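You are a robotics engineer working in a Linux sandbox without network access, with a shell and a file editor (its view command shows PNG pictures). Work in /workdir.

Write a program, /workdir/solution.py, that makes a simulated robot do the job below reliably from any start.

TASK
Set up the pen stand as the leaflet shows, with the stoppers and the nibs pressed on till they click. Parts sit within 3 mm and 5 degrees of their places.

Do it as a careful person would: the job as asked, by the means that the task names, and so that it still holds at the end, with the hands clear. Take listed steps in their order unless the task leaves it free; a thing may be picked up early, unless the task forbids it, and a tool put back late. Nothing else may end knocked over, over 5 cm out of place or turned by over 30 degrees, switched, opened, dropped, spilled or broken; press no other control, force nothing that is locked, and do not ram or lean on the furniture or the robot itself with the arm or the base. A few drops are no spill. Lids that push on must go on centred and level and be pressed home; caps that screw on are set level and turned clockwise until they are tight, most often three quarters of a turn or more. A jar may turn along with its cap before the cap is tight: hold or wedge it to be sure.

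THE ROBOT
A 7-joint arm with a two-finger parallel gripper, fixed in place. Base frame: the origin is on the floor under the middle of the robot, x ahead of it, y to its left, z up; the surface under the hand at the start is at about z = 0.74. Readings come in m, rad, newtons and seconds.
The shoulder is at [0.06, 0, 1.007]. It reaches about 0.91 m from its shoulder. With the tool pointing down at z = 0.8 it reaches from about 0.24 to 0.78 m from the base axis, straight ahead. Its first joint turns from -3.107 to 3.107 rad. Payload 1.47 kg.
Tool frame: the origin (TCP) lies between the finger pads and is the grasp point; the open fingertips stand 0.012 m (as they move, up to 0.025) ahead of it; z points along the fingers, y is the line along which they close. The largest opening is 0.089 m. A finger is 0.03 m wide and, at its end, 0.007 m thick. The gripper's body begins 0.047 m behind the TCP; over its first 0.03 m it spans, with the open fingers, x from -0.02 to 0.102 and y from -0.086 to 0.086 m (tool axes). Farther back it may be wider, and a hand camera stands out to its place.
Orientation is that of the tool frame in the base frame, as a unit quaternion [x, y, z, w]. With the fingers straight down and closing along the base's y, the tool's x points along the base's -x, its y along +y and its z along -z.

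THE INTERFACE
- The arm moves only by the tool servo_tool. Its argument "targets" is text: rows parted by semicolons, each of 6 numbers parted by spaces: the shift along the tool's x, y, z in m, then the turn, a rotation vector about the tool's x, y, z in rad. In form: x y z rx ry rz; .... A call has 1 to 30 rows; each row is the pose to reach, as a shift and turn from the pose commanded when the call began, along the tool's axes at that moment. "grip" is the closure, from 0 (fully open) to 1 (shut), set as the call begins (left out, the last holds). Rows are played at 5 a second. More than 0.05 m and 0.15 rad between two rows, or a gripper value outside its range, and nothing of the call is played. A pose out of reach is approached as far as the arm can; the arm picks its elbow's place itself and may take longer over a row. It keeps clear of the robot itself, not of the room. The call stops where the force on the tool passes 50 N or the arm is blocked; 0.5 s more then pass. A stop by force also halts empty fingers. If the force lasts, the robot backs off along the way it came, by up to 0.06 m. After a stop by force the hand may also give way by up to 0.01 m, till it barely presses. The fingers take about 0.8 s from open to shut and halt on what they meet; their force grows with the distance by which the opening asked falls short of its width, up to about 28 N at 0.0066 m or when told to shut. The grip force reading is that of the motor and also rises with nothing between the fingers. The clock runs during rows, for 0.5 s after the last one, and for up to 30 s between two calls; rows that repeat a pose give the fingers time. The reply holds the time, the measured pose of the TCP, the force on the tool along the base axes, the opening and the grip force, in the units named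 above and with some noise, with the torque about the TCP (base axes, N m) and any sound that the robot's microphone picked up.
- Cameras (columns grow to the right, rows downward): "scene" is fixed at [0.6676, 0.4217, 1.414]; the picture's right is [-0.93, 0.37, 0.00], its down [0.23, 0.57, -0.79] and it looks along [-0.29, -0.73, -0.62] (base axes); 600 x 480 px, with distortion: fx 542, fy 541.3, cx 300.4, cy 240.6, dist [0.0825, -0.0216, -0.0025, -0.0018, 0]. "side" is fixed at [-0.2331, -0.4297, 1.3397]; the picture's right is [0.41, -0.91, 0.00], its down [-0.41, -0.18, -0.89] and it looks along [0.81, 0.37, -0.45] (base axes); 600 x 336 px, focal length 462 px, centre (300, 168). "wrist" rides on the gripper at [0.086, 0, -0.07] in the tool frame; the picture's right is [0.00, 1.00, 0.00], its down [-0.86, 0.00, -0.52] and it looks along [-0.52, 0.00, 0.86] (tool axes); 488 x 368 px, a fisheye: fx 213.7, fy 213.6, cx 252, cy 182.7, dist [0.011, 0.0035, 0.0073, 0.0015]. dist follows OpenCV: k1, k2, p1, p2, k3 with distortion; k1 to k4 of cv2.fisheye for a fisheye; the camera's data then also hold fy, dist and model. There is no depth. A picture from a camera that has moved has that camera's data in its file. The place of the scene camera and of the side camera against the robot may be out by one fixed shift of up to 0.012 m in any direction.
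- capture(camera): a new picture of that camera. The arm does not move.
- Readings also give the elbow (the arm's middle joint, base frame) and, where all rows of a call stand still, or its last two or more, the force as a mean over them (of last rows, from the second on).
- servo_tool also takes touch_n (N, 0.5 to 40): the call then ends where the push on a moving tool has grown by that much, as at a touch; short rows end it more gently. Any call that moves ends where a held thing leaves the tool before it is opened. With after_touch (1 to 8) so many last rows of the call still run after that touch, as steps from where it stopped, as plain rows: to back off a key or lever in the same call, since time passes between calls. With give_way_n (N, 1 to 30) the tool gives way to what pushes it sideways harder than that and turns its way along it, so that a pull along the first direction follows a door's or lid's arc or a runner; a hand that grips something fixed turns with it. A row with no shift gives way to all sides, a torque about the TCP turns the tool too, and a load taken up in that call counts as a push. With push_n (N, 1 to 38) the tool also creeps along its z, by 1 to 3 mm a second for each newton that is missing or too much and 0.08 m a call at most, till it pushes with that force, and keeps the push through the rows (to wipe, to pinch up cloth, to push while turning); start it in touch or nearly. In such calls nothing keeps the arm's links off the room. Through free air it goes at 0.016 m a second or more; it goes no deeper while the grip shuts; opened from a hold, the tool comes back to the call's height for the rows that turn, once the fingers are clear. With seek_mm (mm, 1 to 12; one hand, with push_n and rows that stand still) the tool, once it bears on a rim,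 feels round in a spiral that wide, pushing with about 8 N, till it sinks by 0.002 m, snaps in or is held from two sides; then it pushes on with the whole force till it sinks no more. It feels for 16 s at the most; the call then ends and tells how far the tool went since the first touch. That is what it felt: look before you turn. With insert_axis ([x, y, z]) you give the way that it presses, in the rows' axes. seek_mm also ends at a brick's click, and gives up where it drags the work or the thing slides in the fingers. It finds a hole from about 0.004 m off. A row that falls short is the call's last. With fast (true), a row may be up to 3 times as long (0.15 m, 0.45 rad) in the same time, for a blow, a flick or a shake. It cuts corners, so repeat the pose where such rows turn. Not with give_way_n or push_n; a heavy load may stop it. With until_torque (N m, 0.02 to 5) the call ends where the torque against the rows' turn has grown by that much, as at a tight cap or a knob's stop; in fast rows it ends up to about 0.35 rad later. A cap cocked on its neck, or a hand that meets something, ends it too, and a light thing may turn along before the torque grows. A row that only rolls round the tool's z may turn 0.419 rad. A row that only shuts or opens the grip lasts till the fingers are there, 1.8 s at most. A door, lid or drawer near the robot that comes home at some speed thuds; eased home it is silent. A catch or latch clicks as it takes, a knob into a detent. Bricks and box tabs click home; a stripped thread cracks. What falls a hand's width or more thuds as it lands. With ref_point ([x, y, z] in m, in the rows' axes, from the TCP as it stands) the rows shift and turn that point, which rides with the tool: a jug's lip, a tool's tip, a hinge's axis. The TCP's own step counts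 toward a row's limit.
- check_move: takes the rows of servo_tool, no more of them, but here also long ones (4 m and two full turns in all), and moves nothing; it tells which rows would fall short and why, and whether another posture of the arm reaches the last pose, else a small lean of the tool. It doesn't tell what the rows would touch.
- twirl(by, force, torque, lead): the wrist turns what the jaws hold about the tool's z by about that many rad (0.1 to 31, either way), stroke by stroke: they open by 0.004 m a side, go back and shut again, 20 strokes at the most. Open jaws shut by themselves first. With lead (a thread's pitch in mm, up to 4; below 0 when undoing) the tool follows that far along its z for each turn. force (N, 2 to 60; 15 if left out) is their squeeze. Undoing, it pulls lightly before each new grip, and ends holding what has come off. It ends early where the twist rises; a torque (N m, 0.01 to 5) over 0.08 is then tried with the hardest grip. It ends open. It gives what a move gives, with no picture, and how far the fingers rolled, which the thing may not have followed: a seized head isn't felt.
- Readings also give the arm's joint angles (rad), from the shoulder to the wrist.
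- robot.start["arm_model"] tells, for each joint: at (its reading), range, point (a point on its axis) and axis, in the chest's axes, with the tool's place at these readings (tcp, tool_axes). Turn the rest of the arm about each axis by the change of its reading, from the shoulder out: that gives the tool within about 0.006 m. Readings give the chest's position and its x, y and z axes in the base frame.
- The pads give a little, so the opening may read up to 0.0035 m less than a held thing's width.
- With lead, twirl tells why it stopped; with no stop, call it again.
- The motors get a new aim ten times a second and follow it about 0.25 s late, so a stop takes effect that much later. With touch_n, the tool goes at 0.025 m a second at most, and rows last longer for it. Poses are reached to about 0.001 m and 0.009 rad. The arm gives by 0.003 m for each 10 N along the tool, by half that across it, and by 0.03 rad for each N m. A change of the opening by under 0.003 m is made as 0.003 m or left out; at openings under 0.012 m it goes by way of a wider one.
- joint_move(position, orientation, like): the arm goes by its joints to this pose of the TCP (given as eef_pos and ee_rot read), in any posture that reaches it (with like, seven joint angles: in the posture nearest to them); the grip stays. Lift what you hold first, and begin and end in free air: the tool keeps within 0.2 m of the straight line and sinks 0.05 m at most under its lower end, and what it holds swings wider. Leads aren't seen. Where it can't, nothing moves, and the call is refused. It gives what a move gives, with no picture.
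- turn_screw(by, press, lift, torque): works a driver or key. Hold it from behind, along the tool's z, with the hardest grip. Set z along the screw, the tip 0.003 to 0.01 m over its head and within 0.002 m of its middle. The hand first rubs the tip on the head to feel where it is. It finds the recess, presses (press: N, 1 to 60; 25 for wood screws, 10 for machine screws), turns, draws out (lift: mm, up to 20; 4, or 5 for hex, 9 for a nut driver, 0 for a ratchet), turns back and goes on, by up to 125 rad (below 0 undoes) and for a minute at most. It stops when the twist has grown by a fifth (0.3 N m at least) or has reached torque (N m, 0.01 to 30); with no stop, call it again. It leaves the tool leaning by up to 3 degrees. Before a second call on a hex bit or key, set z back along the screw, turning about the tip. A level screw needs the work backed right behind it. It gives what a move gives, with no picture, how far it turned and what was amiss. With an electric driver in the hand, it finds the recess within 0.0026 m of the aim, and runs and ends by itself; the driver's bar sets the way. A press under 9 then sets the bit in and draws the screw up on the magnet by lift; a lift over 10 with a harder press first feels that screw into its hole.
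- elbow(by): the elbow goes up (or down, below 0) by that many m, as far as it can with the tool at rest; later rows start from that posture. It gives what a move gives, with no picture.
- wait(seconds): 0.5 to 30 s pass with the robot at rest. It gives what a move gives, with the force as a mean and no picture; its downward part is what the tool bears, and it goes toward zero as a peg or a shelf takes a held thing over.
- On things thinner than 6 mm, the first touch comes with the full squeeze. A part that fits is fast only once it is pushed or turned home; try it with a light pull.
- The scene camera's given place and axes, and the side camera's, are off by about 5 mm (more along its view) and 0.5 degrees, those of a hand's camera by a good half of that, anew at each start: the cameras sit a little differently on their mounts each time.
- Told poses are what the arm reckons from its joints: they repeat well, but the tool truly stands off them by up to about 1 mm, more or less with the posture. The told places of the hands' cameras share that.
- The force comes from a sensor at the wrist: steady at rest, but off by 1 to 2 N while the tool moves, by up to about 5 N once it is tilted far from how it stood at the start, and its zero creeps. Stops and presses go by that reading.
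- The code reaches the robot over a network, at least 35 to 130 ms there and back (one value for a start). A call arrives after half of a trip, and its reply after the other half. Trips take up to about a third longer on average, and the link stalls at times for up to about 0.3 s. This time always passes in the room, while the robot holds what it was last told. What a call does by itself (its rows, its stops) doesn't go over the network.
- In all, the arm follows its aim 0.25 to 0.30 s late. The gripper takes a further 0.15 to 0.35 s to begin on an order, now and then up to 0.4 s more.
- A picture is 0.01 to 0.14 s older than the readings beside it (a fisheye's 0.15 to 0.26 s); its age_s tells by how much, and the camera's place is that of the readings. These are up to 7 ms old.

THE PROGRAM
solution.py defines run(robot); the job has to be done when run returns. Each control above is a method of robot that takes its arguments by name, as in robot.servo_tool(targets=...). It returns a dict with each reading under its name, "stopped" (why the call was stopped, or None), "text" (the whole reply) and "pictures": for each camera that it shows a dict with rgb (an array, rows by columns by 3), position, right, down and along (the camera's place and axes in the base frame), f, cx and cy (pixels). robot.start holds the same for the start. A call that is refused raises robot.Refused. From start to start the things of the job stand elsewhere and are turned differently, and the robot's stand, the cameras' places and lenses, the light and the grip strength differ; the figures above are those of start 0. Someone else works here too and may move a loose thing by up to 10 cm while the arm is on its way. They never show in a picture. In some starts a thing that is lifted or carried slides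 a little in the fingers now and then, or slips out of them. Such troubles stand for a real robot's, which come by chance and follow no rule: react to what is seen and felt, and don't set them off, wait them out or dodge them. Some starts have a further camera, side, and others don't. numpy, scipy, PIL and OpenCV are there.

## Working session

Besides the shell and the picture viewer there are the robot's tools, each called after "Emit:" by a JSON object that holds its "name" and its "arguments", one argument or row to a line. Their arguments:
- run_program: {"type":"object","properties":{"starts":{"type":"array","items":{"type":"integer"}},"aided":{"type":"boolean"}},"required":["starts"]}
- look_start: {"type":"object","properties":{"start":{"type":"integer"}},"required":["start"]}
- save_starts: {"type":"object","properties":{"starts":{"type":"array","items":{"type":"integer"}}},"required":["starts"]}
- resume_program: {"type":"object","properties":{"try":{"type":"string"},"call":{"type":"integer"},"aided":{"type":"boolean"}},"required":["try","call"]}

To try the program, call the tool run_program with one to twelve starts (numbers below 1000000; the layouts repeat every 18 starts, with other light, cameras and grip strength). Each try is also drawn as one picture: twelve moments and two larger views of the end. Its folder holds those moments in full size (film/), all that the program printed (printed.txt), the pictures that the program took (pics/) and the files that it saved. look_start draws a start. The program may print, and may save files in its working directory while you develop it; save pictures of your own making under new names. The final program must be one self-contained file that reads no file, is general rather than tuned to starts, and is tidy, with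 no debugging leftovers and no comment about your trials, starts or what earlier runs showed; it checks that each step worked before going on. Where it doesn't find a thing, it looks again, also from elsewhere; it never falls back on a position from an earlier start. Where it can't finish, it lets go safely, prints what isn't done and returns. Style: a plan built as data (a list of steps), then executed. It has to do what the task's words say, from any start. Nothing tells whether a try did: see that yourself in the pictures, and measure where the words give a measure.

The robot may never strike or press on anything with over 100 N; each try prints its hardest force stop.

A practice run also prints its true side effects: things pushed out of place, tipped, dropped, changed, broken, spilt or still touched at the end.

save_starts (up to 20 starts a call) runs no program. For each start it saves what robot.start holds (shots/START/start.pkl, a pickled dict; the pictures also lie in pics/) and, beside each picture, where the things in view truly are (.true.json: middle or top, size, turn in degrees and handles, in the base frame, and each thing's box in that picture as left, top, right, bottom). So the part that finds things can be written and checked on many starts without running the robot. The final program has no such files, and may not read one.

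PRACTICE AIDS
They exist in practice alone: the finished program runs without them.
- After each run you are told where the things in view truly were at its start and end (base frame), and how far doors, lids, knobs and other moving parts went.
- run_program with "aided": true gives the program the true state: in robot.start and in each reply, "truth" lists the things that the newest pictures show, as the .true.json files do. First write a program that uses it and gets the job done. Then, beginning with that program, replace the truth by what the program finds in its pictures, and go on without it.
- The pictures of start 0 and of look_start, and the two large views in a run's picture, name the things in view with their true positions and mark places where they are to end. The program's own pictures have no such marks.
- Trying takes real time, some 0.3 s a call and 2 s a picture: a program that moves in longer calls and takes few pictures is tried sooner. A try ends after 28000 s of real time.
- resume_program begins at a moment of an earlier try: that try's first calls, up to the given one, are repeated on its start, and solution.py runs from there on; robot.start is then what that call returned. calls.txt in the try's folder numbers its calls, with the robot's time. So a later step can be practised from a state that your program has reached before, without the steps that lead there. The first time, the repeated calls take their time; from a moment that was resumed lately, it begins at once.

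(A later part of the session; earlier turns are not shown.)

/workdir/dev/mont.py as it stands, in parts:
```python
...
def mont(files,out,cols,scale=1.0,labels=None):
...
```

View /workdir/dev/m1.png

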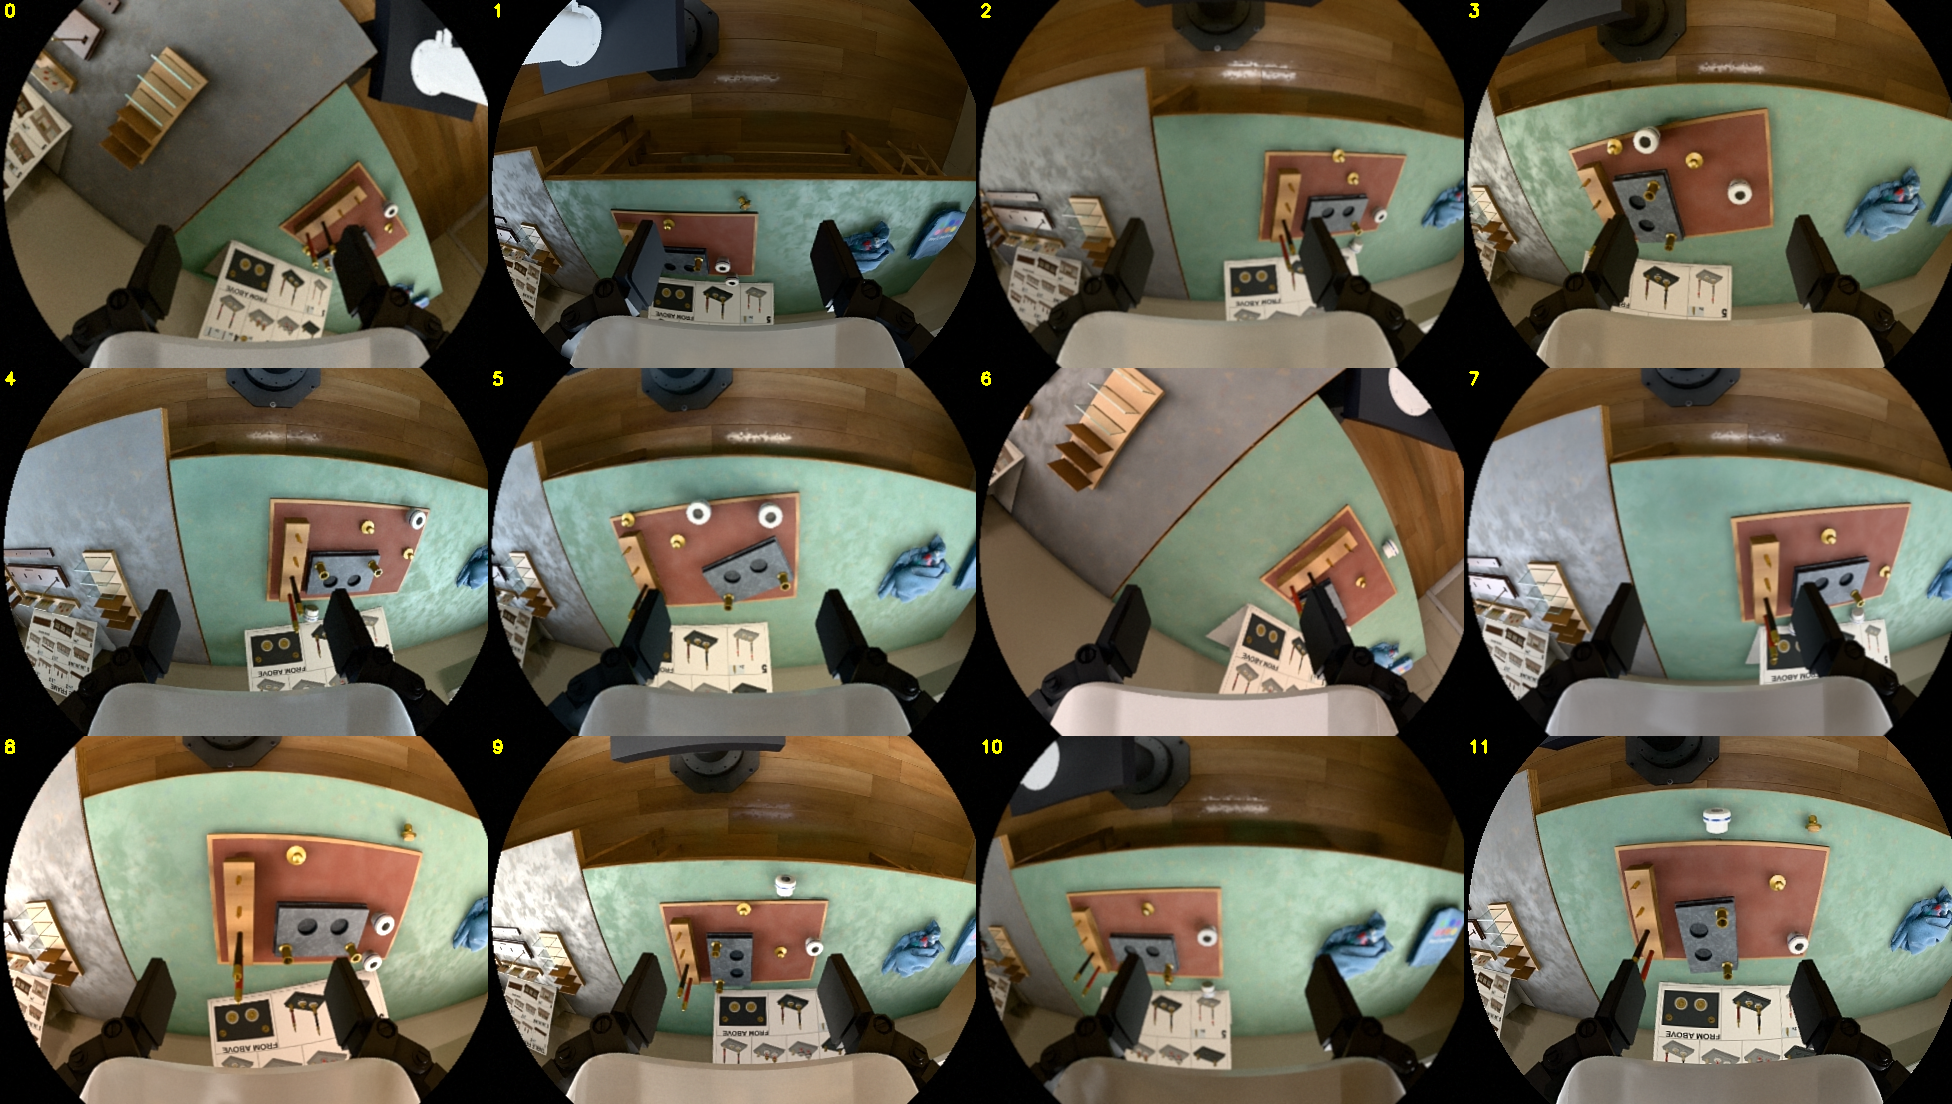

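```bash
cd /workdir; cat > dev/base.py <<'E'
import numpy as np, pickle, time
from scipy.spatial.transform import Rotation as Rot
def unit(v):
    v=np.asarray(v,float); return v/np.linalg.norm(v)
def down(yaw):
    return Rot.from_euler('z',yaw).as_matrix()@np.diag([-1.,1,-1])
CAMP=np.array([0.086,0,-0.07]); 
_a=unit([-0.5167,0,0.8562]); CAMR=np.stack([[0,1,0],np.cross(_a,[0,1,0]),_a],1)
def cam_pose(eye,target,upish):
    a=unit(np.array(target)-eye); d=-np.array(upish,float); d=unit(d-a*(d@a)); r=np.cross(d,a)
    R=np.stack([r,d,a],1)@CAMR.T
    return np.array(eye)-R@CAMP,R
class Arm:
    def __init__(s,robot):
        s.r=robot; s.take(robot.start); s.n=0; s.log=[]
    def take(s,o):
        s.o=o; s.p=np.array(o['eef_pos']); s.R=Rot.from_quat(o['ee_rot']).as_matrix(); return o
    def rows(s,p,R,step=0.04,astep=0.13,n=None):
        d=s.R.T@(np.array(p)-s.p); w=Rot.from_matrix(s.R.T@R).as_rotvec()
        n=n or max(1,int(np.ceil(max(np.linalg.norm(d)/step,np.linalg.norm(w)/astep))))
        return [np.r_[d,w]*(k+1)/n for k in range(n)]
    def play(s,rows,**kw):
        return s.take(s.r.servo_tool(targets='; '.join(' '.join('%.5f'%x for x in r) for r in rows),**kw))
    def go(s,p,R=None,step=0.04,hold=1,**kw):
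        R=s.R if R is None else R
        while True:
            rows=s.rows(p,R,step)
            if len(rows)<=28: break
            o=s.play(rows[:25])
            if o['stopped']: return o
        return s.play(rows+[rows[-1]]*hold,**kw)
    def grip(s,g):
        return s.play([np.zeros(6)],grip=g)
    def snap(s,tag='',cam='wrist'):
        o=s.r.capture(camera=cam); p=o['pictures'][cam]
        d=dict(p); d['tag']=tag; d['p']=s.p.copy(); d['R']=s.R.copy(); d['truth']=o.get('truth'); d['gap']=s.o['finger_gap']; d['cam']=cam
        s.log.append(d); return d
    def save(s):
        pickle.dump(s.log,open('log.pkl','wb'))
    def show(s,tag=''):
        o=s.o; print(tag,'t=%.1f'%o['time'],np.round(s.p,4),'F',o['ft_force'],'T',o['wrist_torque'],'gap',o['finger_gap'],o['gripper_force'],'stop',o['stopped'])
def things(o,name): return [t for t in o['truth'] if name in t['name']]
E
cat > dev/e1.py <<'E'
def run(robot):
    import os; print(os.getcwd(), os.path.exists('/workdir/dev'))
    A=Arm(robot); S=robot.start
    print([k for k in S]); 
    o=A.go([0.5,0.2,1.05],down(0)); print(o['text']); print([k for k in o], list(o['pictures']))
    o=robot.capture(camera='wrist'); print(o['text']); print([k for k in o])
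    L=things(S,'leaflet')[0]; print(L)
    c=np.array(L['centre']); y=np.radians(L['yaw']); u=np.array([np.cos(y),np.sin(y),0]); n=np.array([np.sin(y),-np.cos(y),0])
    if n[0]>0: n=-n
    for du in (-0.14,-0.05,0.05,0.14):
      for dz in (0.04,-0.04):
        t=c+u*du+np.array([0,0,dz])-n*dz*0.7
        eye=t+n*0.15+np.array([0,0,0.11])
        p,R=cam_pose(eye,t,[0,0,-1]); print(p,R[:,2])
        A.go(p,R); A.show(); A.snap('leaf')
    A.save()
E
cat dev/base.py dev/e1.py > solution.py; python3 -c "
import sys;sys.path.insert(0,'dev')
from base import *
c=np.array([0.774, 0.279, 0.873]); n=np.array([-1,0,0.])
for dz in (0.04,-0.04):
  t=c+np.array([0,0,dz])-n*dz*0.7
  print(t,cam_pose(t+n*0.15+np.array([0,0,0.11]),t,[0,0,-1]))
"
```

```text
[0.802 0.279 0.913] (array([0.75831657, 0.279     , 0.99149148]), array([[-0.92296857,  0.        ,  0.38487532],
       [ 0.        ,  1.        ,  0.        ],
       [-0.38487532,  0.        , -0.92296857]]))
[0.746 0.279 0.833] (array([0.70231657, 0.279     , 0.91149148]), array([[-0.92296857,  0.        ,  0.38487532],
       [ 0.        ,  1.        ,  0.        ],
       [-0.38487532,  0.        , -0.92296857]]))
```

```bash
cd /workdir; cat > dev/e1.py <<'E'
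def run(robot):
    import os; print(os.getcwd(), os.path.exists('/workdir/dev'))
    A=Arm(robot); S=robot.start
    print([k for k in S]); 
    o=A.go([0.45,0.2,1.05],down(0)); print(o['text']); print([k for k in o], list(o['pictures']))
    o=robot.capture(camera='wrist'); print(o['text']); print([k for k in o])
    L=things(S,'leaflet')[0]; print(L)
    c=np.array(L['centre']); y=np.radians(L['yaw']); u=np.array([np.cos(y),np.sin(y),0]); n=np.array([np.sin(y),-np.cos(y),0])
    if n[0]>0: n=-n
    for dz in (0.04,-0.06):
      for du in (-0.14,-0.05,0.05,0.14):
        t=c+u*du*np.sign(dz)+np.array([0,0,dz])-n*(dz*0.55-0.02)
        eye=t+n*0.17+np.array([0,0,0.07 if dz>0 else 0.15])
        p,R=cam_pose(eye,t,[0,0,-1]); print(p,R[:,2])
        A.go(p,R); A.show(); A.snap('leaf')
    A.save()
E
cat dev/base.py dev/e1.py > solution.py
```

```text
(no output)
```

Emit:
{"name": "run_program", "arguments": {
  "starts": [13],
  "aided": true
}}

```text
start 13: the program ran to its end; ended at 17 s after 18 calls; force stops 0; side effects: none; picture: runs/003_start13/film.png
truly, at the start (base frame, m): slate stand base middle [0.494, 0.218, 0.779], turned -83.0 degrees; china inkwell middle [0.348, 0.354, 0.766], turned 104.0 degrees; black pen holder middle [0.508, 0.074, 0.82], turned 97.0 degrees; china inkwell middle [0.441, 0.372, 0.766], turned 10.0 degrees; red pen holder middle [0.557, 0.08, 0.82], turned 97.0 degrees; brass stopper middle [0.291, 0.192, 0.752], turned 103.0 degrees; gilt nib middle [0.408, 0.061, 0.799], turned -83.0 degrees; brass stopper middle [0.398, 0.267, 0.764], turned -142.0 degrees; gilt nib middle [0.458, 0.067, 0.799], turned -83.0 degrees; nib block middle [0.483, 0.07, 0.768], turned -83.0 degrees; brown desk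 board middle [0.459, 0.214, 0.745], turned -83.0 degrees; leaflet middle [0.774, 0.279, 0.873], turned -88.0 degrees
truly, at the end (base frame, m): slate stand base middle [0.494, 0.218, 0.779], turned -83.0 degrees; china inkwell middle [0.348, 0.354, 0.766], turned 104.0 degrees; black pen holder middle [0.508, 0.074, 0.82], turned 97.0 degrees; china inkwell middle [0.441, 0.372, 0.766], turned 10.0 degrees; red pen holder middle [0.557, 0.08, 0.82], turned 97.0 degrees; brass stopper middle [0.291, 0.192, 0.752], turned 103.0 degrees; gilt nib middle [0.408, 0.061, 0.799], turned -83.0 degrees; brass stopper middle [0.398, 0.267, 0.764], turned -142.0 degrees; gilt nib middle [0.458, 0.067, 0.799], turned -83.0 degrees; leaflet middle [0.774, 0.279, 0.873], turned -88.0 degrees; brown desk board middle [0.459, 0.214, 0.745], turned -83.0 degrees; blue painting shirt middle [0.494, 0.751, 0.77], its own corners (two of the hem, then the upper outer ends) [[0.572, 0.73, 0.742], [0.506, 0.779, 0.744], [0.506, 0.836, 0.741], [0.549, 0.661, 0.741]], the middle of its top edge [0.396, 0.775, 0.749], 18% lying open; nib block middle [0.483, 0.07, 0.768], turned -83.0 degrees
/workdir/runs/003_start13 True
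['stopped', 'text', 'time', 'eef_pos', 'ee_rot', 'ft_force', 'wrist_torque', 'finger_gap', 'gripper_force', 'joint angles', 'elbow', 'chest position', 'chest axes', 'truth', 'pictures', 'arm_model']
time: 1.6
eef_pos: [0.45, 0.2003, 1.0499]
ee_rot: [0.0, 1.0, 0.0, 0.0]
ft_force: [0.3, 0.2, 0.0]
wrist_torque: [-0.03, 0.05, 0.01]
finger_gap: 0.0887
gripper_force: 0.0
joint angles: [1.018, -0.159, -0.501, 1.953, -0.079, 1.33, -2.601]
elbow: [0.081, -0.0138, 1.3039]
joints allow a turn about the tool's z of: [5.585, -0.524]
chest position: [0.0001, -0.0001, 1.0068]
chest axes: [[1.0, 0.0001, 0.0], [-0.0001, 1.0, 0.0], [0.0, 0.0, 1.0]]
['stopped', 'text', 'time', 'eef_pos', 'ee_rot', 'ft_force', 'wrist_torque', 'finger_gap', 'gripper_force', 'joint angles', 'elbow', "joints allow a turn about the tool's z of", 'chest position', 'chest axes', 'truth', 'pictures'] []
taken
['stopped', 'text', 'taken', 'truth', 'pictures']
{'name': 'leaflet', 'centre': [0.774, 0.279, 0.873], 'size': [0.42, 0.193, 0.265], 'yaw': -88.0, 'tilt': 0, 'foot_top_z': [0.74, 1.005]}
[0.71191908 0.41691742 0.97790354] [ 0.59459648  0.02076377 -0.80375612]
 t=4.7 [0.7116 0.4162 0.9776] F [0.9, -0.1, -0.3] T [0.03, 0.09, 0.06] gap 0.0887 0.0 stop None
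[0.71506004 0.32697225 0.97790354] [ 0.59459648  0.02076377 -0.80375612]
 t=6.5 [0.7158 0.327  0.9783] F [0.6, -0.2, -0.4] T [0.05, 0.05, 0.08] gap 0.0887 0.0 stop None
[0.71854999 0.22703317 0.97790354] [ 0.59459648  0.02076377 -0.80375612]
 t=8.1 [0.7184 0.2265 0.9781] F [0.5, -0.3, -0.2] T [0.04, 0.06, 0.07] gap 0.0887 0.1 stop None
[0.72169094 0.13708799 0.97790354] [ 0.59459648  0.02076377 -0.80375612]
 t=9.8 [0.7213 0.1378 0.9786] F [0.6, -0.2, -0.4] T [0.05, 0.05, 0.08] gap 0.0887 0.0 stop None
[0.6590039  0.13489891 0.92203967] [ 0.29995983  0.01047483 -0.95389432]
 t=11.4 [0.6589 0.1348 0.9216] F [0.0, 0.0, -0.7] T [0.02, -0.02, 0.03] gap 0.0887 0.0 stop None
[0.65586295 0.22484409 0.92203967] [ 0.29995983  0.01047483 -0.95389432]
 t=13.1 [0.6557 0.2249 0.9221] F [0.0, -0.4, -0.2] T [0.08, 0.0, 0.05] gap 0.0887 0.1 stop None
[0.652373   0.32478317 0.92203967] [ 0.29995983  0.01047483 -0.95389432]
 t=14.7 [0.6523 0.325  0.9216] F [0.2, -0.5, -0.5] T [0.09, 0.02, 0.05] gap 0.0887 0.0 stop None
[0.64923204 0.41472834 0.92203967] [ 0.29995983  0.01047483 -0.95389432]
 t=16.4 [0.649  0.4148 0.9219] F [0.3, -0.2, -0.4] T [0.05, 0.03, 0.04] gap 0.0887 0.0 stop None
```

```bash
cd /workdir; ls runs/003_start13 runs/003_start13/pics; cat > dev/cam.py <<'E'
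import numpy as np, cv2, pickle
def project(c,P):
    P=np.asarray(P,float); Q=(P-c['position'])@np.stack([c['right'],c['down'],c['along']],1)
    m=c.get('model'); fx=c['f']; fy=c.get('fy',fx)
    if m=='fisheye':
        r=np.hypot(Q[...,0],Q[...,1])+1e-12; t=np.arctan2(r,Q[...,2]); k=c['dist']; t2=t*t
        td=t*(1+t2*(k[0]+t2*(k[1]+t2*(k[2]+t2*k[3])))); x=Q[...,0]*td/r; y=Q[...,1]*td/r
    else:
        x=Q[...,0]/Q[...,2]; y=Q[...,1]/Q[...,2]
        if m:
            k1,k2,p1,p2,k3=c['dist']; r2=x*x+y*y; g=1+r2*(k1+r2*(k2+r2*k3))
            x,y=x*g+2*p1*x*y+p2*(r2+2*x*x), y*g+p1*(r2+2*y*y)+2*p2*x*y
    return np.stack([fx*x+c['cx'],fy*y+c['cy']],-1)
def plane(c,o,u,v,w,h,res):
    X,Y=np.meshgrid((np.arange(int(w/res))+.5)*res-w/2,(np.arange(int(h/res))+.5)*res-h/2)
    P=np.array(o)+X[...,None]*u+Y[...,None]*v
    q=project(c,P).astype(np.float32)
    return cv2.remap(c['rgb'][...,::-1].copy(),q[...,0],q[...,1],cv2.INTER_CUBIC)
def zoom(c,t,size,px=400,up=(0,0,1)):
    a=np.array(t)-c['position']; a/=np.linalg.norm(a); r=np.cross(a,up)
    if np.linalg.norm(r)<0.2: r=np.array(c['right'])-a*(a@c['right'])
    r/=np.linalg.norm(r); d=np.cross(a,r)
    return plane(c,t,r,d,size,size,size/px*0.99999)
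E
python3 -c "
import sys;sys.path.insert(0,'dev')
from cam import *; from mont import mont
L=pickle.load(open('runs/003_start13/log.pkl','rb'))
mont([zoom(c,c['position']+np.array(c['along'])*0.19,0.2,480) for c in L[:4]+L[4:][::-1]],'dev/m1.png',4)
"
```

```text
runs/003_start13:
calls.txt
film
film.png
log.pkl
pics
printed.txt
solution.py

runs/003_start13/pics:
000_scene.json
000_scene.png
000_side.json
000_side.png
000_wrist.json
000_wrist.png
002_wrist.json
002_wrist.png
004_wrist.json
004_wrist.png
007_wrist.json
007_wrist.png
009_wrist.json
009_wrist.png
011_wrist.json
011_wrist.png
013_wrist.json
013_wrist.png
016_wrist.json
016_wrist.png
018_wrist.json
018_wrist.png
020_wrist.json
020_wrist.png
```

View /workdir/dev/m1.png

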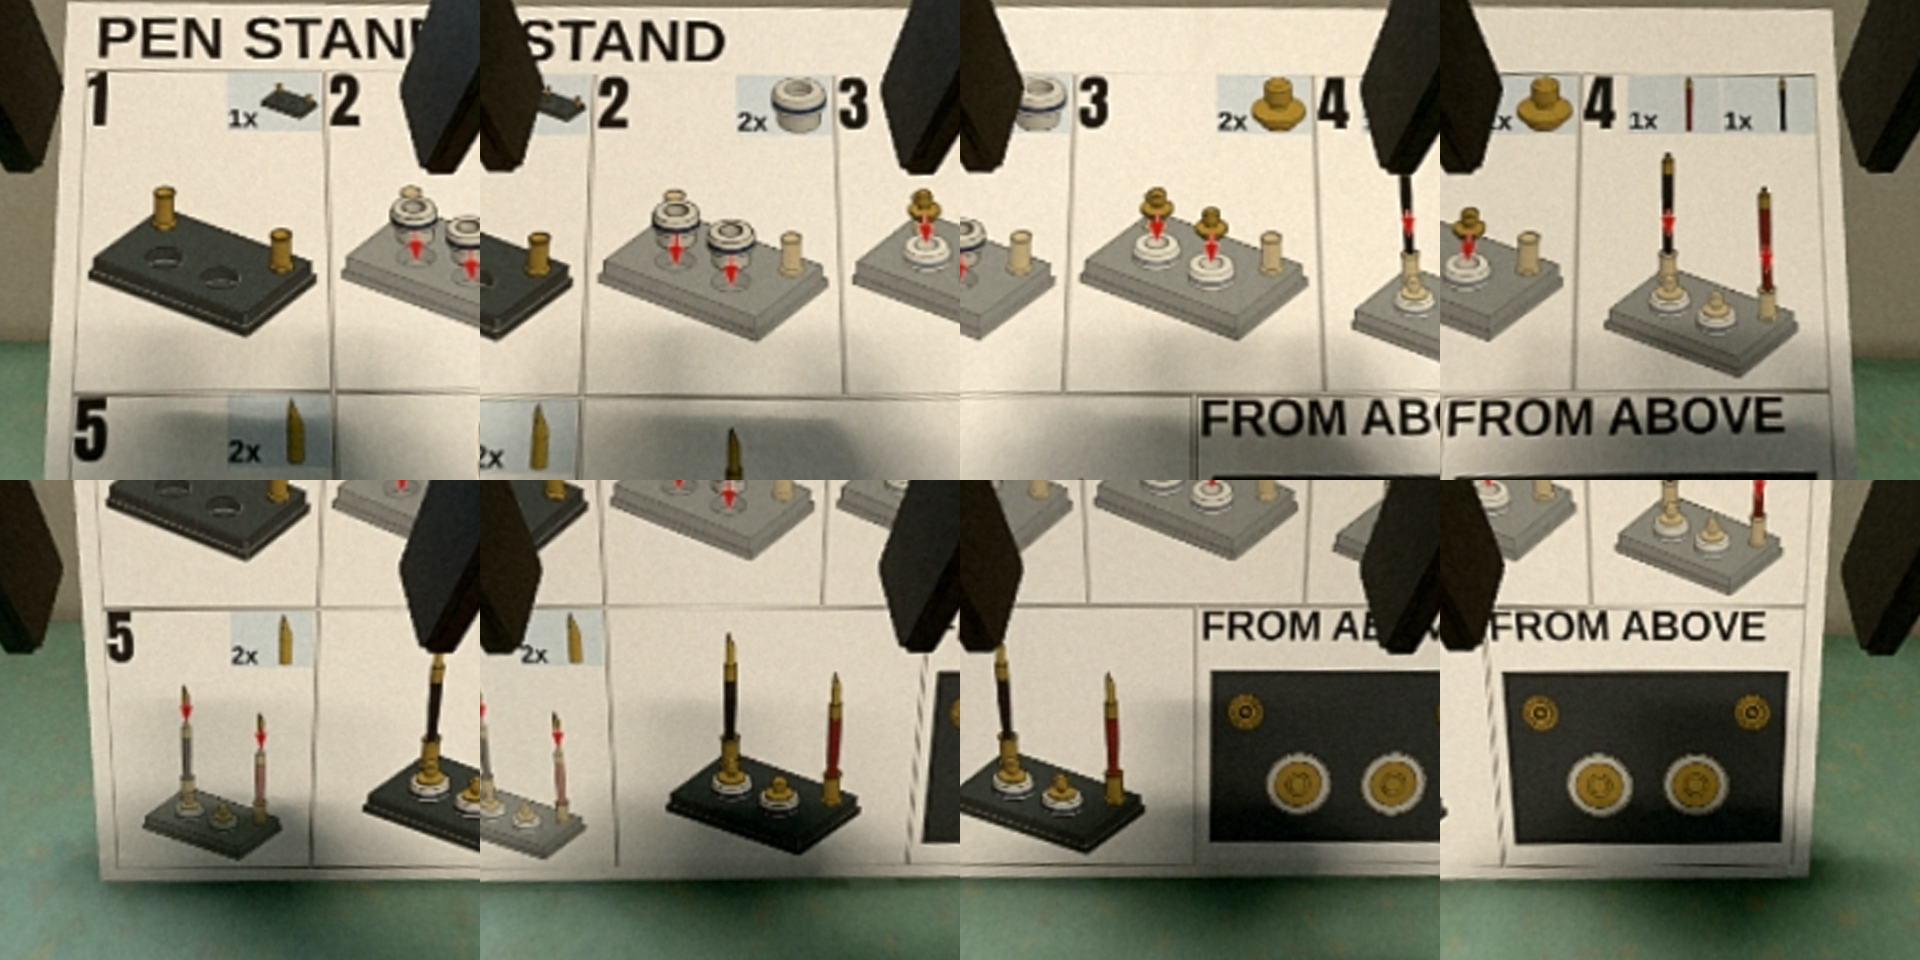

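```bash
cd /workdir; cat > dev/e1.py <<'E'
def run(robot):
    A=Arm(robot); S=robot.start
    A.go([0.45,0.2,1.05],down(0)); o=A.snap('over')
    T=S['truth']
    def look(t,yaw,off,tag,pitch=0):
        R=down(yaw)@Rot.from_euler('y',pitch).as_matrix()
        p=np.array(t)-R@np.array(off)
        A.go([A.p[0],A.p[1],max(A.p[2],0.93)]); A.go([p[0],p[1],max(p[2],0.93)],R); A.go(p,R,hold=2); A.show(tag); d=A.snap(tag); d['t']=t
    for t in things(S,'inkwell')[:1]+things(S,'stopper'):
        c=t['centre']
        look(c,0,[0.0,0,0.03],t['name'])
        look(c,0,[0.06,0,0.04],t['name'])
        look(c,-1.2,[0.0,0,0.03],t['name'])
    for t in things(S,'nib'):
        if 'block' in t['name']: continue
        c=t['centre']
        for yaw in (0.12,-0.6,-1.45,-2.3):
            look(c,yaw,[0.0,0,0.012] if abs(yaw)<1 or 1 else [0,0,0.02],'nib') if t['centre'][0]<0.43 else None
    t=things(S,'red pen')[0]; c=np.array(t['centre'])+[0,0,0.055]
    look(c,-1.45,[0,0,0.0],'pen'); look(c,-1.45,[0.07,0,0.02],'pen')
    t=things(S,'slate')[0]; c=np.array(t['centre'])
    look(c,0.12,[0.06,0,0.07],'base'); look(c,0.12,[0.0,0,0.07],'base');look(c,-1.45,[0.0,0,0.07],'base');look(c,-2.6,[0.0,0,0.07],'base')
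    A.save()
E
cat dev/base.py dev/e1.py > solution.py
```

```text
(no output)
```

Emit:
{"name": "run_program", "arguments": {
  "starts": [13],
  "aided": true
}}

```text
start 13: the program ran to its end; ended at 113 s after 78 calls; force stops 0; side effects: none; picture: runs/004_start13/film.png
truly, at the start (base frame, m): slate stand base middle [0.494, 0.218, 0.779], turned -83.0 degrees; china inkwell middle [0.348, 0.354, 0.766], turned 104.0 degrees; black pen holder middle [0.508, 0.074, 0.82], turned 97.0 degrees; china inkwell middle [0.441, 0.372, 0.766], turned 10.0 degrees; red pen holder middle [0.557, 0.08, 0.82], turned 97.0 degrees; brass stopper middle [0.291, 0.192, 0.752], turned 103.0 degrees; gilt nib middle [0.408, 0.061, 0.799], turned -83.0 degrees; brass stopper middle [0.398, 0.267, 0.764], turned -142.0 degrees; gilt nib middle [0.458, 0.067, 0.799], turned -83.0 degrees; nib block middle [0.483, 0.07, 0.768], turned -83.0 degrees; brown desk board middle [0.459, 0.214, 0.745], turned -83.0 degrees; leaflet middle [0.774, 0.279, 0.873], turned -88.0 degrees
truly, at the end (base frame, m): slate stand base middle [0.494, 0.218, 0.779], turned -83.0 degrees; china inkwell middle [0.348, 0.354, 0.766], turned 104.0 degrees; black pen holder middle [0.507, 0.074, 0.82], turned 97.0 degrees; china inkwell middle [0.441, 0.372, 0.766], turned 10.0 degrees; red pen holder middle [0.557, 0.08, 0.82], turned 97.0 degrees; brass stopper middle [0.291, 0.192, 0.752], turned 103.0 degrees; gilt nib middle [0.409, 0.061, 0.799], turned -83.0 degrees; brass stopper middle [0.398, 0.267, 0.764], turned -142.0 degrees; gilt nib middle [0.452, 0.066, 0.799], turned -83.0 degrees; brown desk board middle [0.459, 0.214, 0.745], turned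 -83.0 degrees; nib block middle [0.483, 0.07, 0.768], turned -83.0 degrees; leaflet middle [0.774, 0.279, 0.873], turned -88.0 degrees
china inkwell t=6.9 [0.3487 0.3547 0.796 ] F [-0.3, 0.1, 0.0] T [-0.02, -0.04, 0.01] gap 0.0887 0.1 stop None
china inkwell t=12.1 [0.4084 0.3548 0.8057] F [-0.1, 0.3, 0.2] T [-0.05, -0.01, 0.0] gap 0.0887 0.0 stop None
china inkwell t=18.9 [0.348  0.3539 0.7963] F [0.0, 0.0, 0.1] T [0.0, 0.0, 0.0] gap 0.0887 0.1 stop None
brass stopper t=25.4 [0.291  0.1917 0.7822] F [-0.1, -0.1, -0.3] T [0.02, -0.02, 0.0] gap 0.0887 0.0 stop None
brass stopper t=30.4 [0.3503 0.1926 0.792 ] F [0.2, 0.1, 0.3] T [-0.02, 0.03, 0.01] gap 0.0887 0.1 stop None
brass stopper t=37.0 [0.2914 0.1921 0.7818] F [0.0, 0.6, 0.0] T [-0.08, 0.0, 0.0] gap 0.0887 0.1 stop None
brass stopper t=43.8 [0.3979 0.2675 0.7942] F [-0.4, 0.3, -0.1] T [-0.04, -0.05, 0.0] gap 0.0887 0.1 stop None
brass stopper t=49.0 [0.4575 0.266  0.8044] F [0.1, 0.0, 0.2] T [0.01, 0.02, 0.0] gap 0.0887 0.1 stop None
brass stopper t=55.7 [0.3986 0.2671 0.7941] F [-0.3, 0.0, 0.1] T [0.01, -0.04, 0.01] gap 0.0887 0.0 stop None
nib t=62.3 [0.408  0.0614 0.8111] F [-0.4, 0.0, 0.4] T [-0.01, -0.06, 0.0] gap 0.0887 0.1 stop None
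nib t=67.7 [0.4088 0.0611 0.8105] F [-0.1, -0.1, 0.1] T [0.01, 0.0, 0.0] gap 0.0887 0.0 stop None
nib t=73.3 [0.4129 0.0628 0.8176] F [1.8, 0.4, 11.6] T [-0.03, -0.33, -0.01] gap 0.0872 0.1 stop None
nib t=79.1 [0.4079 0.0612 0.8108] F [0.1, 0.3, -0.1] T [-0.04, 0.02, 0.01] gap 0.0887 0.1 stop None
pen t=84.5 [0.5574 0.0795 0.8899] F [-10.4, -1.3, 30.2] T [-0.11, 1.16, 0.0] gap 0.0883 0.1 stop None
pen t=88.8 [0.5652 0.0107 0.8943] F [0.0, 0.4, -0.1] T [-0.06, 0.01, 0.0] gap 0.0887 0.1 stop None
base t=95.2 [0.5533 0.225  0.8484] F [-0.1, 0.1, -0.2] T [-0.02, -0.02, 0.0] gap 0.0887 0.0 stop None
base t=99.8 [0.494  0.2172 0.8494] F [-0.2, 0.1, 0.0] T [-0.01, -0.02, -0.01] gap 0.0887 0.1 stop None
base t=106.6 [0.4943 0.2178 0.8492] F [-0.2, 0.1, 0.3] T [-0.02, -0.02, 0.0] gap 0.0887 0.1 stop None
base t=112.7 [0.4945 0.218  0.8492] F [-0.2, 0.2, -0.4] T [-0.02, -0.02, 0.0] gap 0.0887 0.0 stop None
```

```bash
cd /workdir; python3 -c "
import sys;sys.path.insert(0,'dev')
from cam import *; from mont import mont
L=pickle.load(open('runs/004_start13/log.pkl','rb'))
mont([zoom(c,c['t'],0.07,360) for c in L[1:16]],'dev/m1.png',5,1,[c['tag'] for c in L[1:16]])
mont([c['rgb'][...,::-1].copy() for c in L[16:]],'dev/m2.png',2,1.7)
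print(L[5]['truth'])
"
```

```text
[{'name': 'slate stand base', 'centre': [0.494, 0.218, 0.779], 'size': [0.17, 0.11, 0.058], 'yaw': -83.0, 'tilt': 0, 'foot_top_z': [0.75, 0.808]}, {'name': 'china inkwell', 'centre': [0.348, 0.354, 0.766], 'size': [0.042, 0.042, 0.033], 'yaw': 104.0, 'tilt': 0, 'foot_top_z': [0.75, 0.783]}, {'name': 'black pen holder', 'centre': [0.508, 0.074, 0.82], 'size': [0.012, 0.012, 0.129], 'yaw': 97.0, 'tilt': 0, 'foot_top_z': [0.756, 0.885]}, {'name': 'china inkwell', 'centre': [0.441, 0.372, 0.766], 'size': [0.042, 0.042, 0.033], 'yaw': 10.0, 'tilt': 0, 'foot_top_z': [0.75, 0.783]}, {'name': 'red pen holder', 'centre': [0.557, 0.08, 0.82], 'size': [0.012, 0.012, 0.129], 'yaw': 97.0, 'tilt': 0, 'foot_top_z': [0.756, 0.885]}, {'name': 'brass stopper', 'centre': [0.291, 0.192, 0.752], 'size': [0.029, 0.029, 0.028], 'yaw': 103.0, 'tilt': 113, 'foot_top_z': [0.728, 0.776]}, {'name': 'gilt nib', 'centre': [0.408, 0.061, 0.799], 'size': [0.008, 0.008, 0.038], 'yaw': -83.0, 'tilt': 0, 'foot_top_z': [0.78, 0.818]}, {'name': 'brass stopper', 'centre': [0.398, 0.267, 0.764], 'size': [0.029, 0.029, 0.028], 'yaw': -142.0, 'tilt': 0, 'foot_top_z': [0.75, 0.778]}, {'name': 'gilt nib', 'centre': [0.458, 0.067, 0.799], 'size': [0.008, 0.008, 0.038], 'yaw': -83.0, 'tilt': 0, 'foot_top_z': [0.78, 0.818]}, {'name': 'brown desk board', 'centre': [0.459, 0.214, 0.745], 'size': [0.39, 0.26, 0.01], 'yaw': -83.0, 'tilt': 0, 'foot_top_z': [0.74, 0.75]}, {'name': 'nib block', 'centre': [0.483, 0.07, 0.768], 'size': [0.044, 0.196, 0.037], 'yaw': -83.0, 'tilt': 0, 'foot_top_z': [0.75, 0.787]}, {'name': 'leaflet', 'centre': [0.774, 0.279, 0.873], 'size': [0.42, 0.193, 0.265], 'yaw': -88.0, 'tilt': 0, 'foot_top_z': [0.74, 1.005]}]
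```

View /workdir/dev/m1.png

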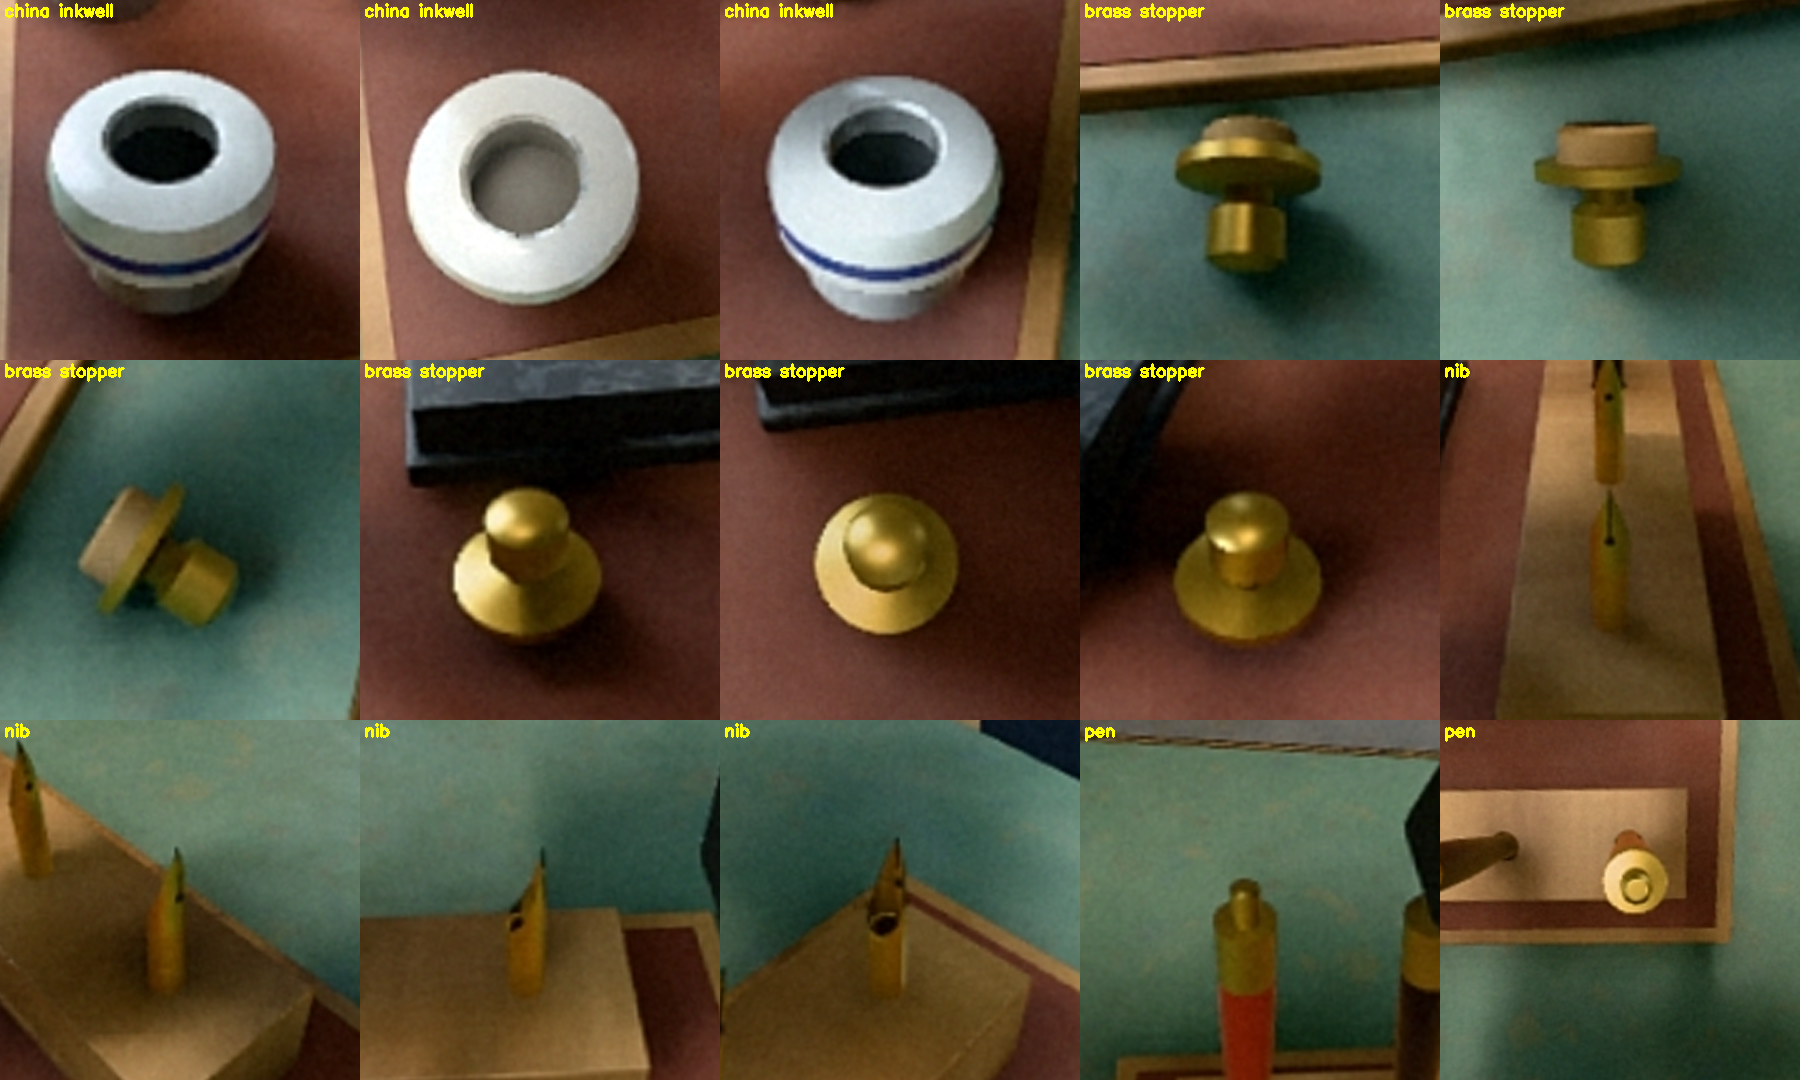

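View /workdir/dev/m2.png

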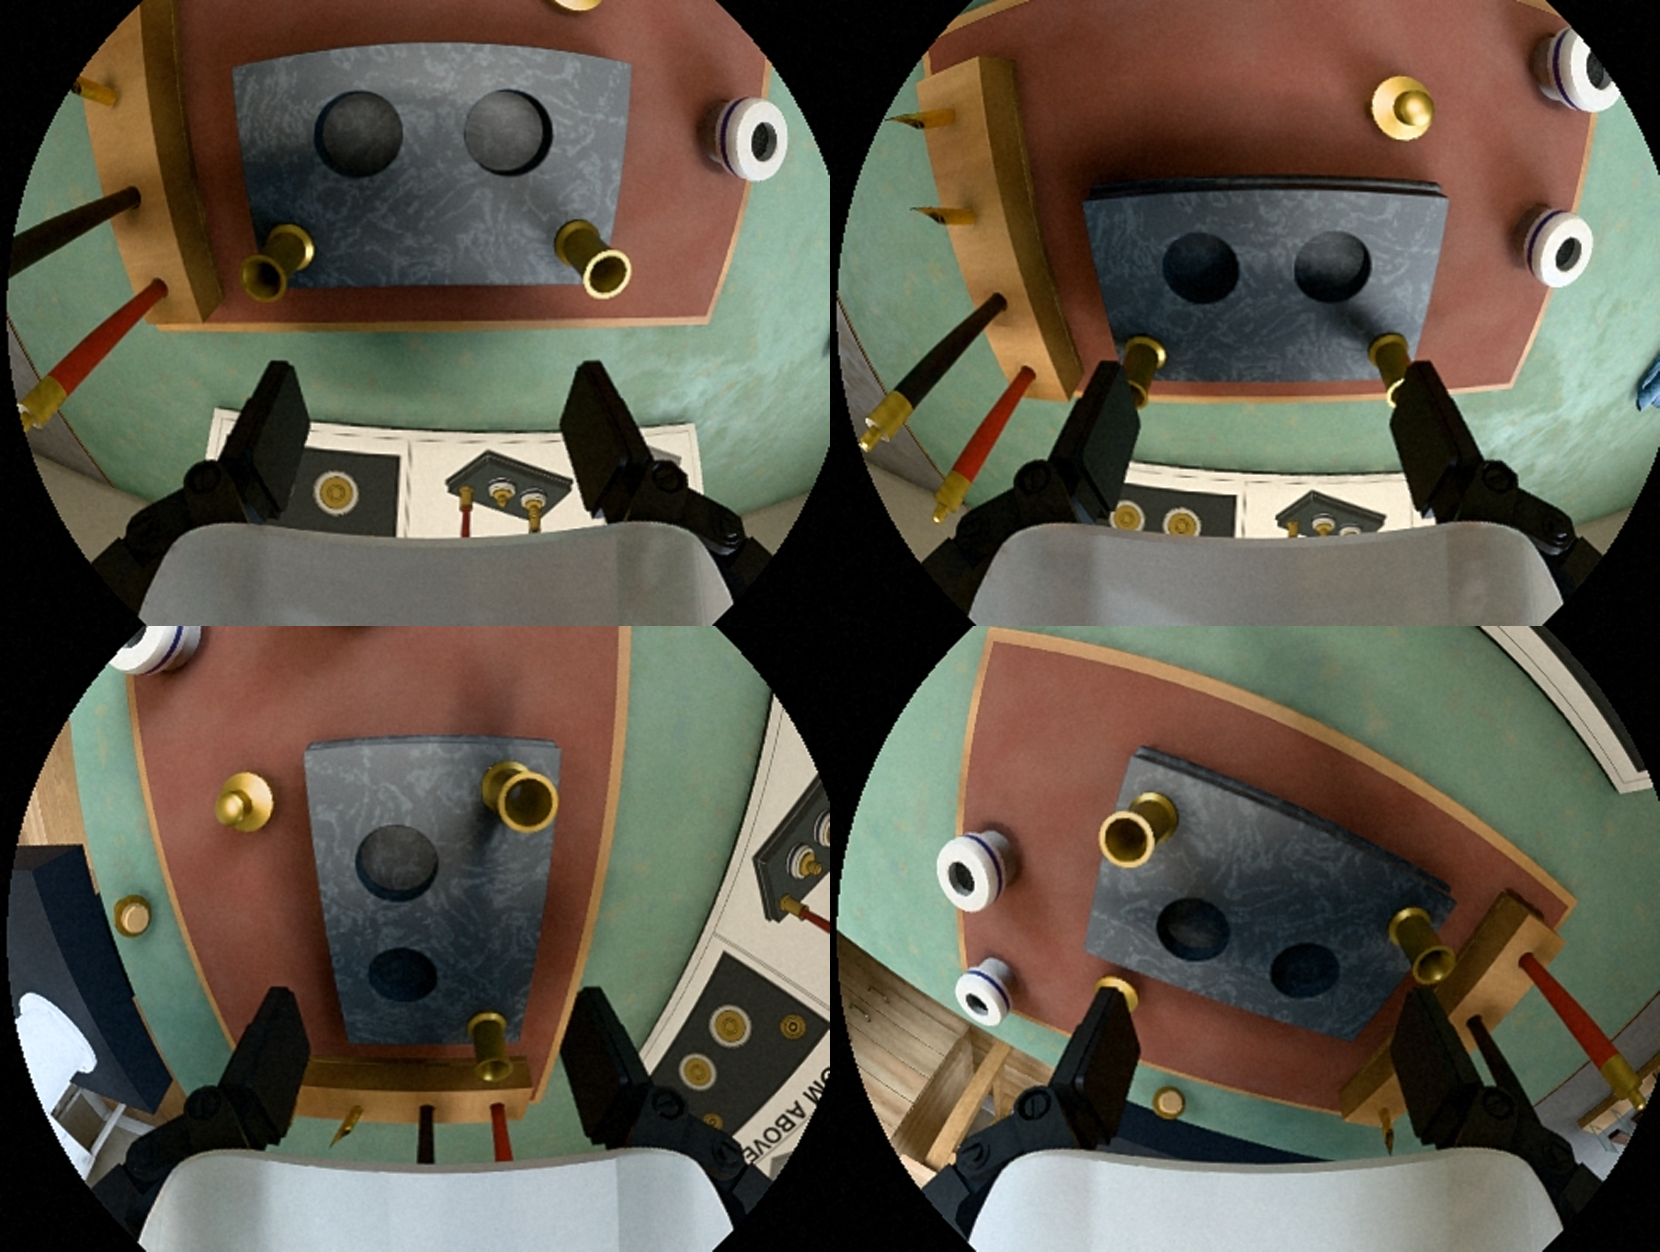

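```bash
cd /workdir; python3 -c "
import sys;sys.path.insert(0,'dev')
from cam import *; from mont import mont
L=pickle.load(open('runs/004_start13/log.pkl','rb'))
y=np.radians(-83);u=np.array([np.cos(y),np.sin(y),0]);v=np.array([np.sin(y),-np.cos(y),0])
ims=[]
for z in (0.774,0.808):
  for c in (L[16],L[18]):
    im=plane(c,[0.494,0.218,z],u,v,0.2,0.14,0.00025)
    for k in range(-10,11):
        cv2.line(im,(400+k*40,0),(400+k*40,560),(0,255,0) if k==0 else (0,110,0),1); cv2.line(im,(0,280+k*40),(800,280+k*40),(0,255,0) if k==0 else (0,110,0),1)
    ims.append(im)
mont(ims,'dev/m1.png',2)
"
```

```text
(no output)
```

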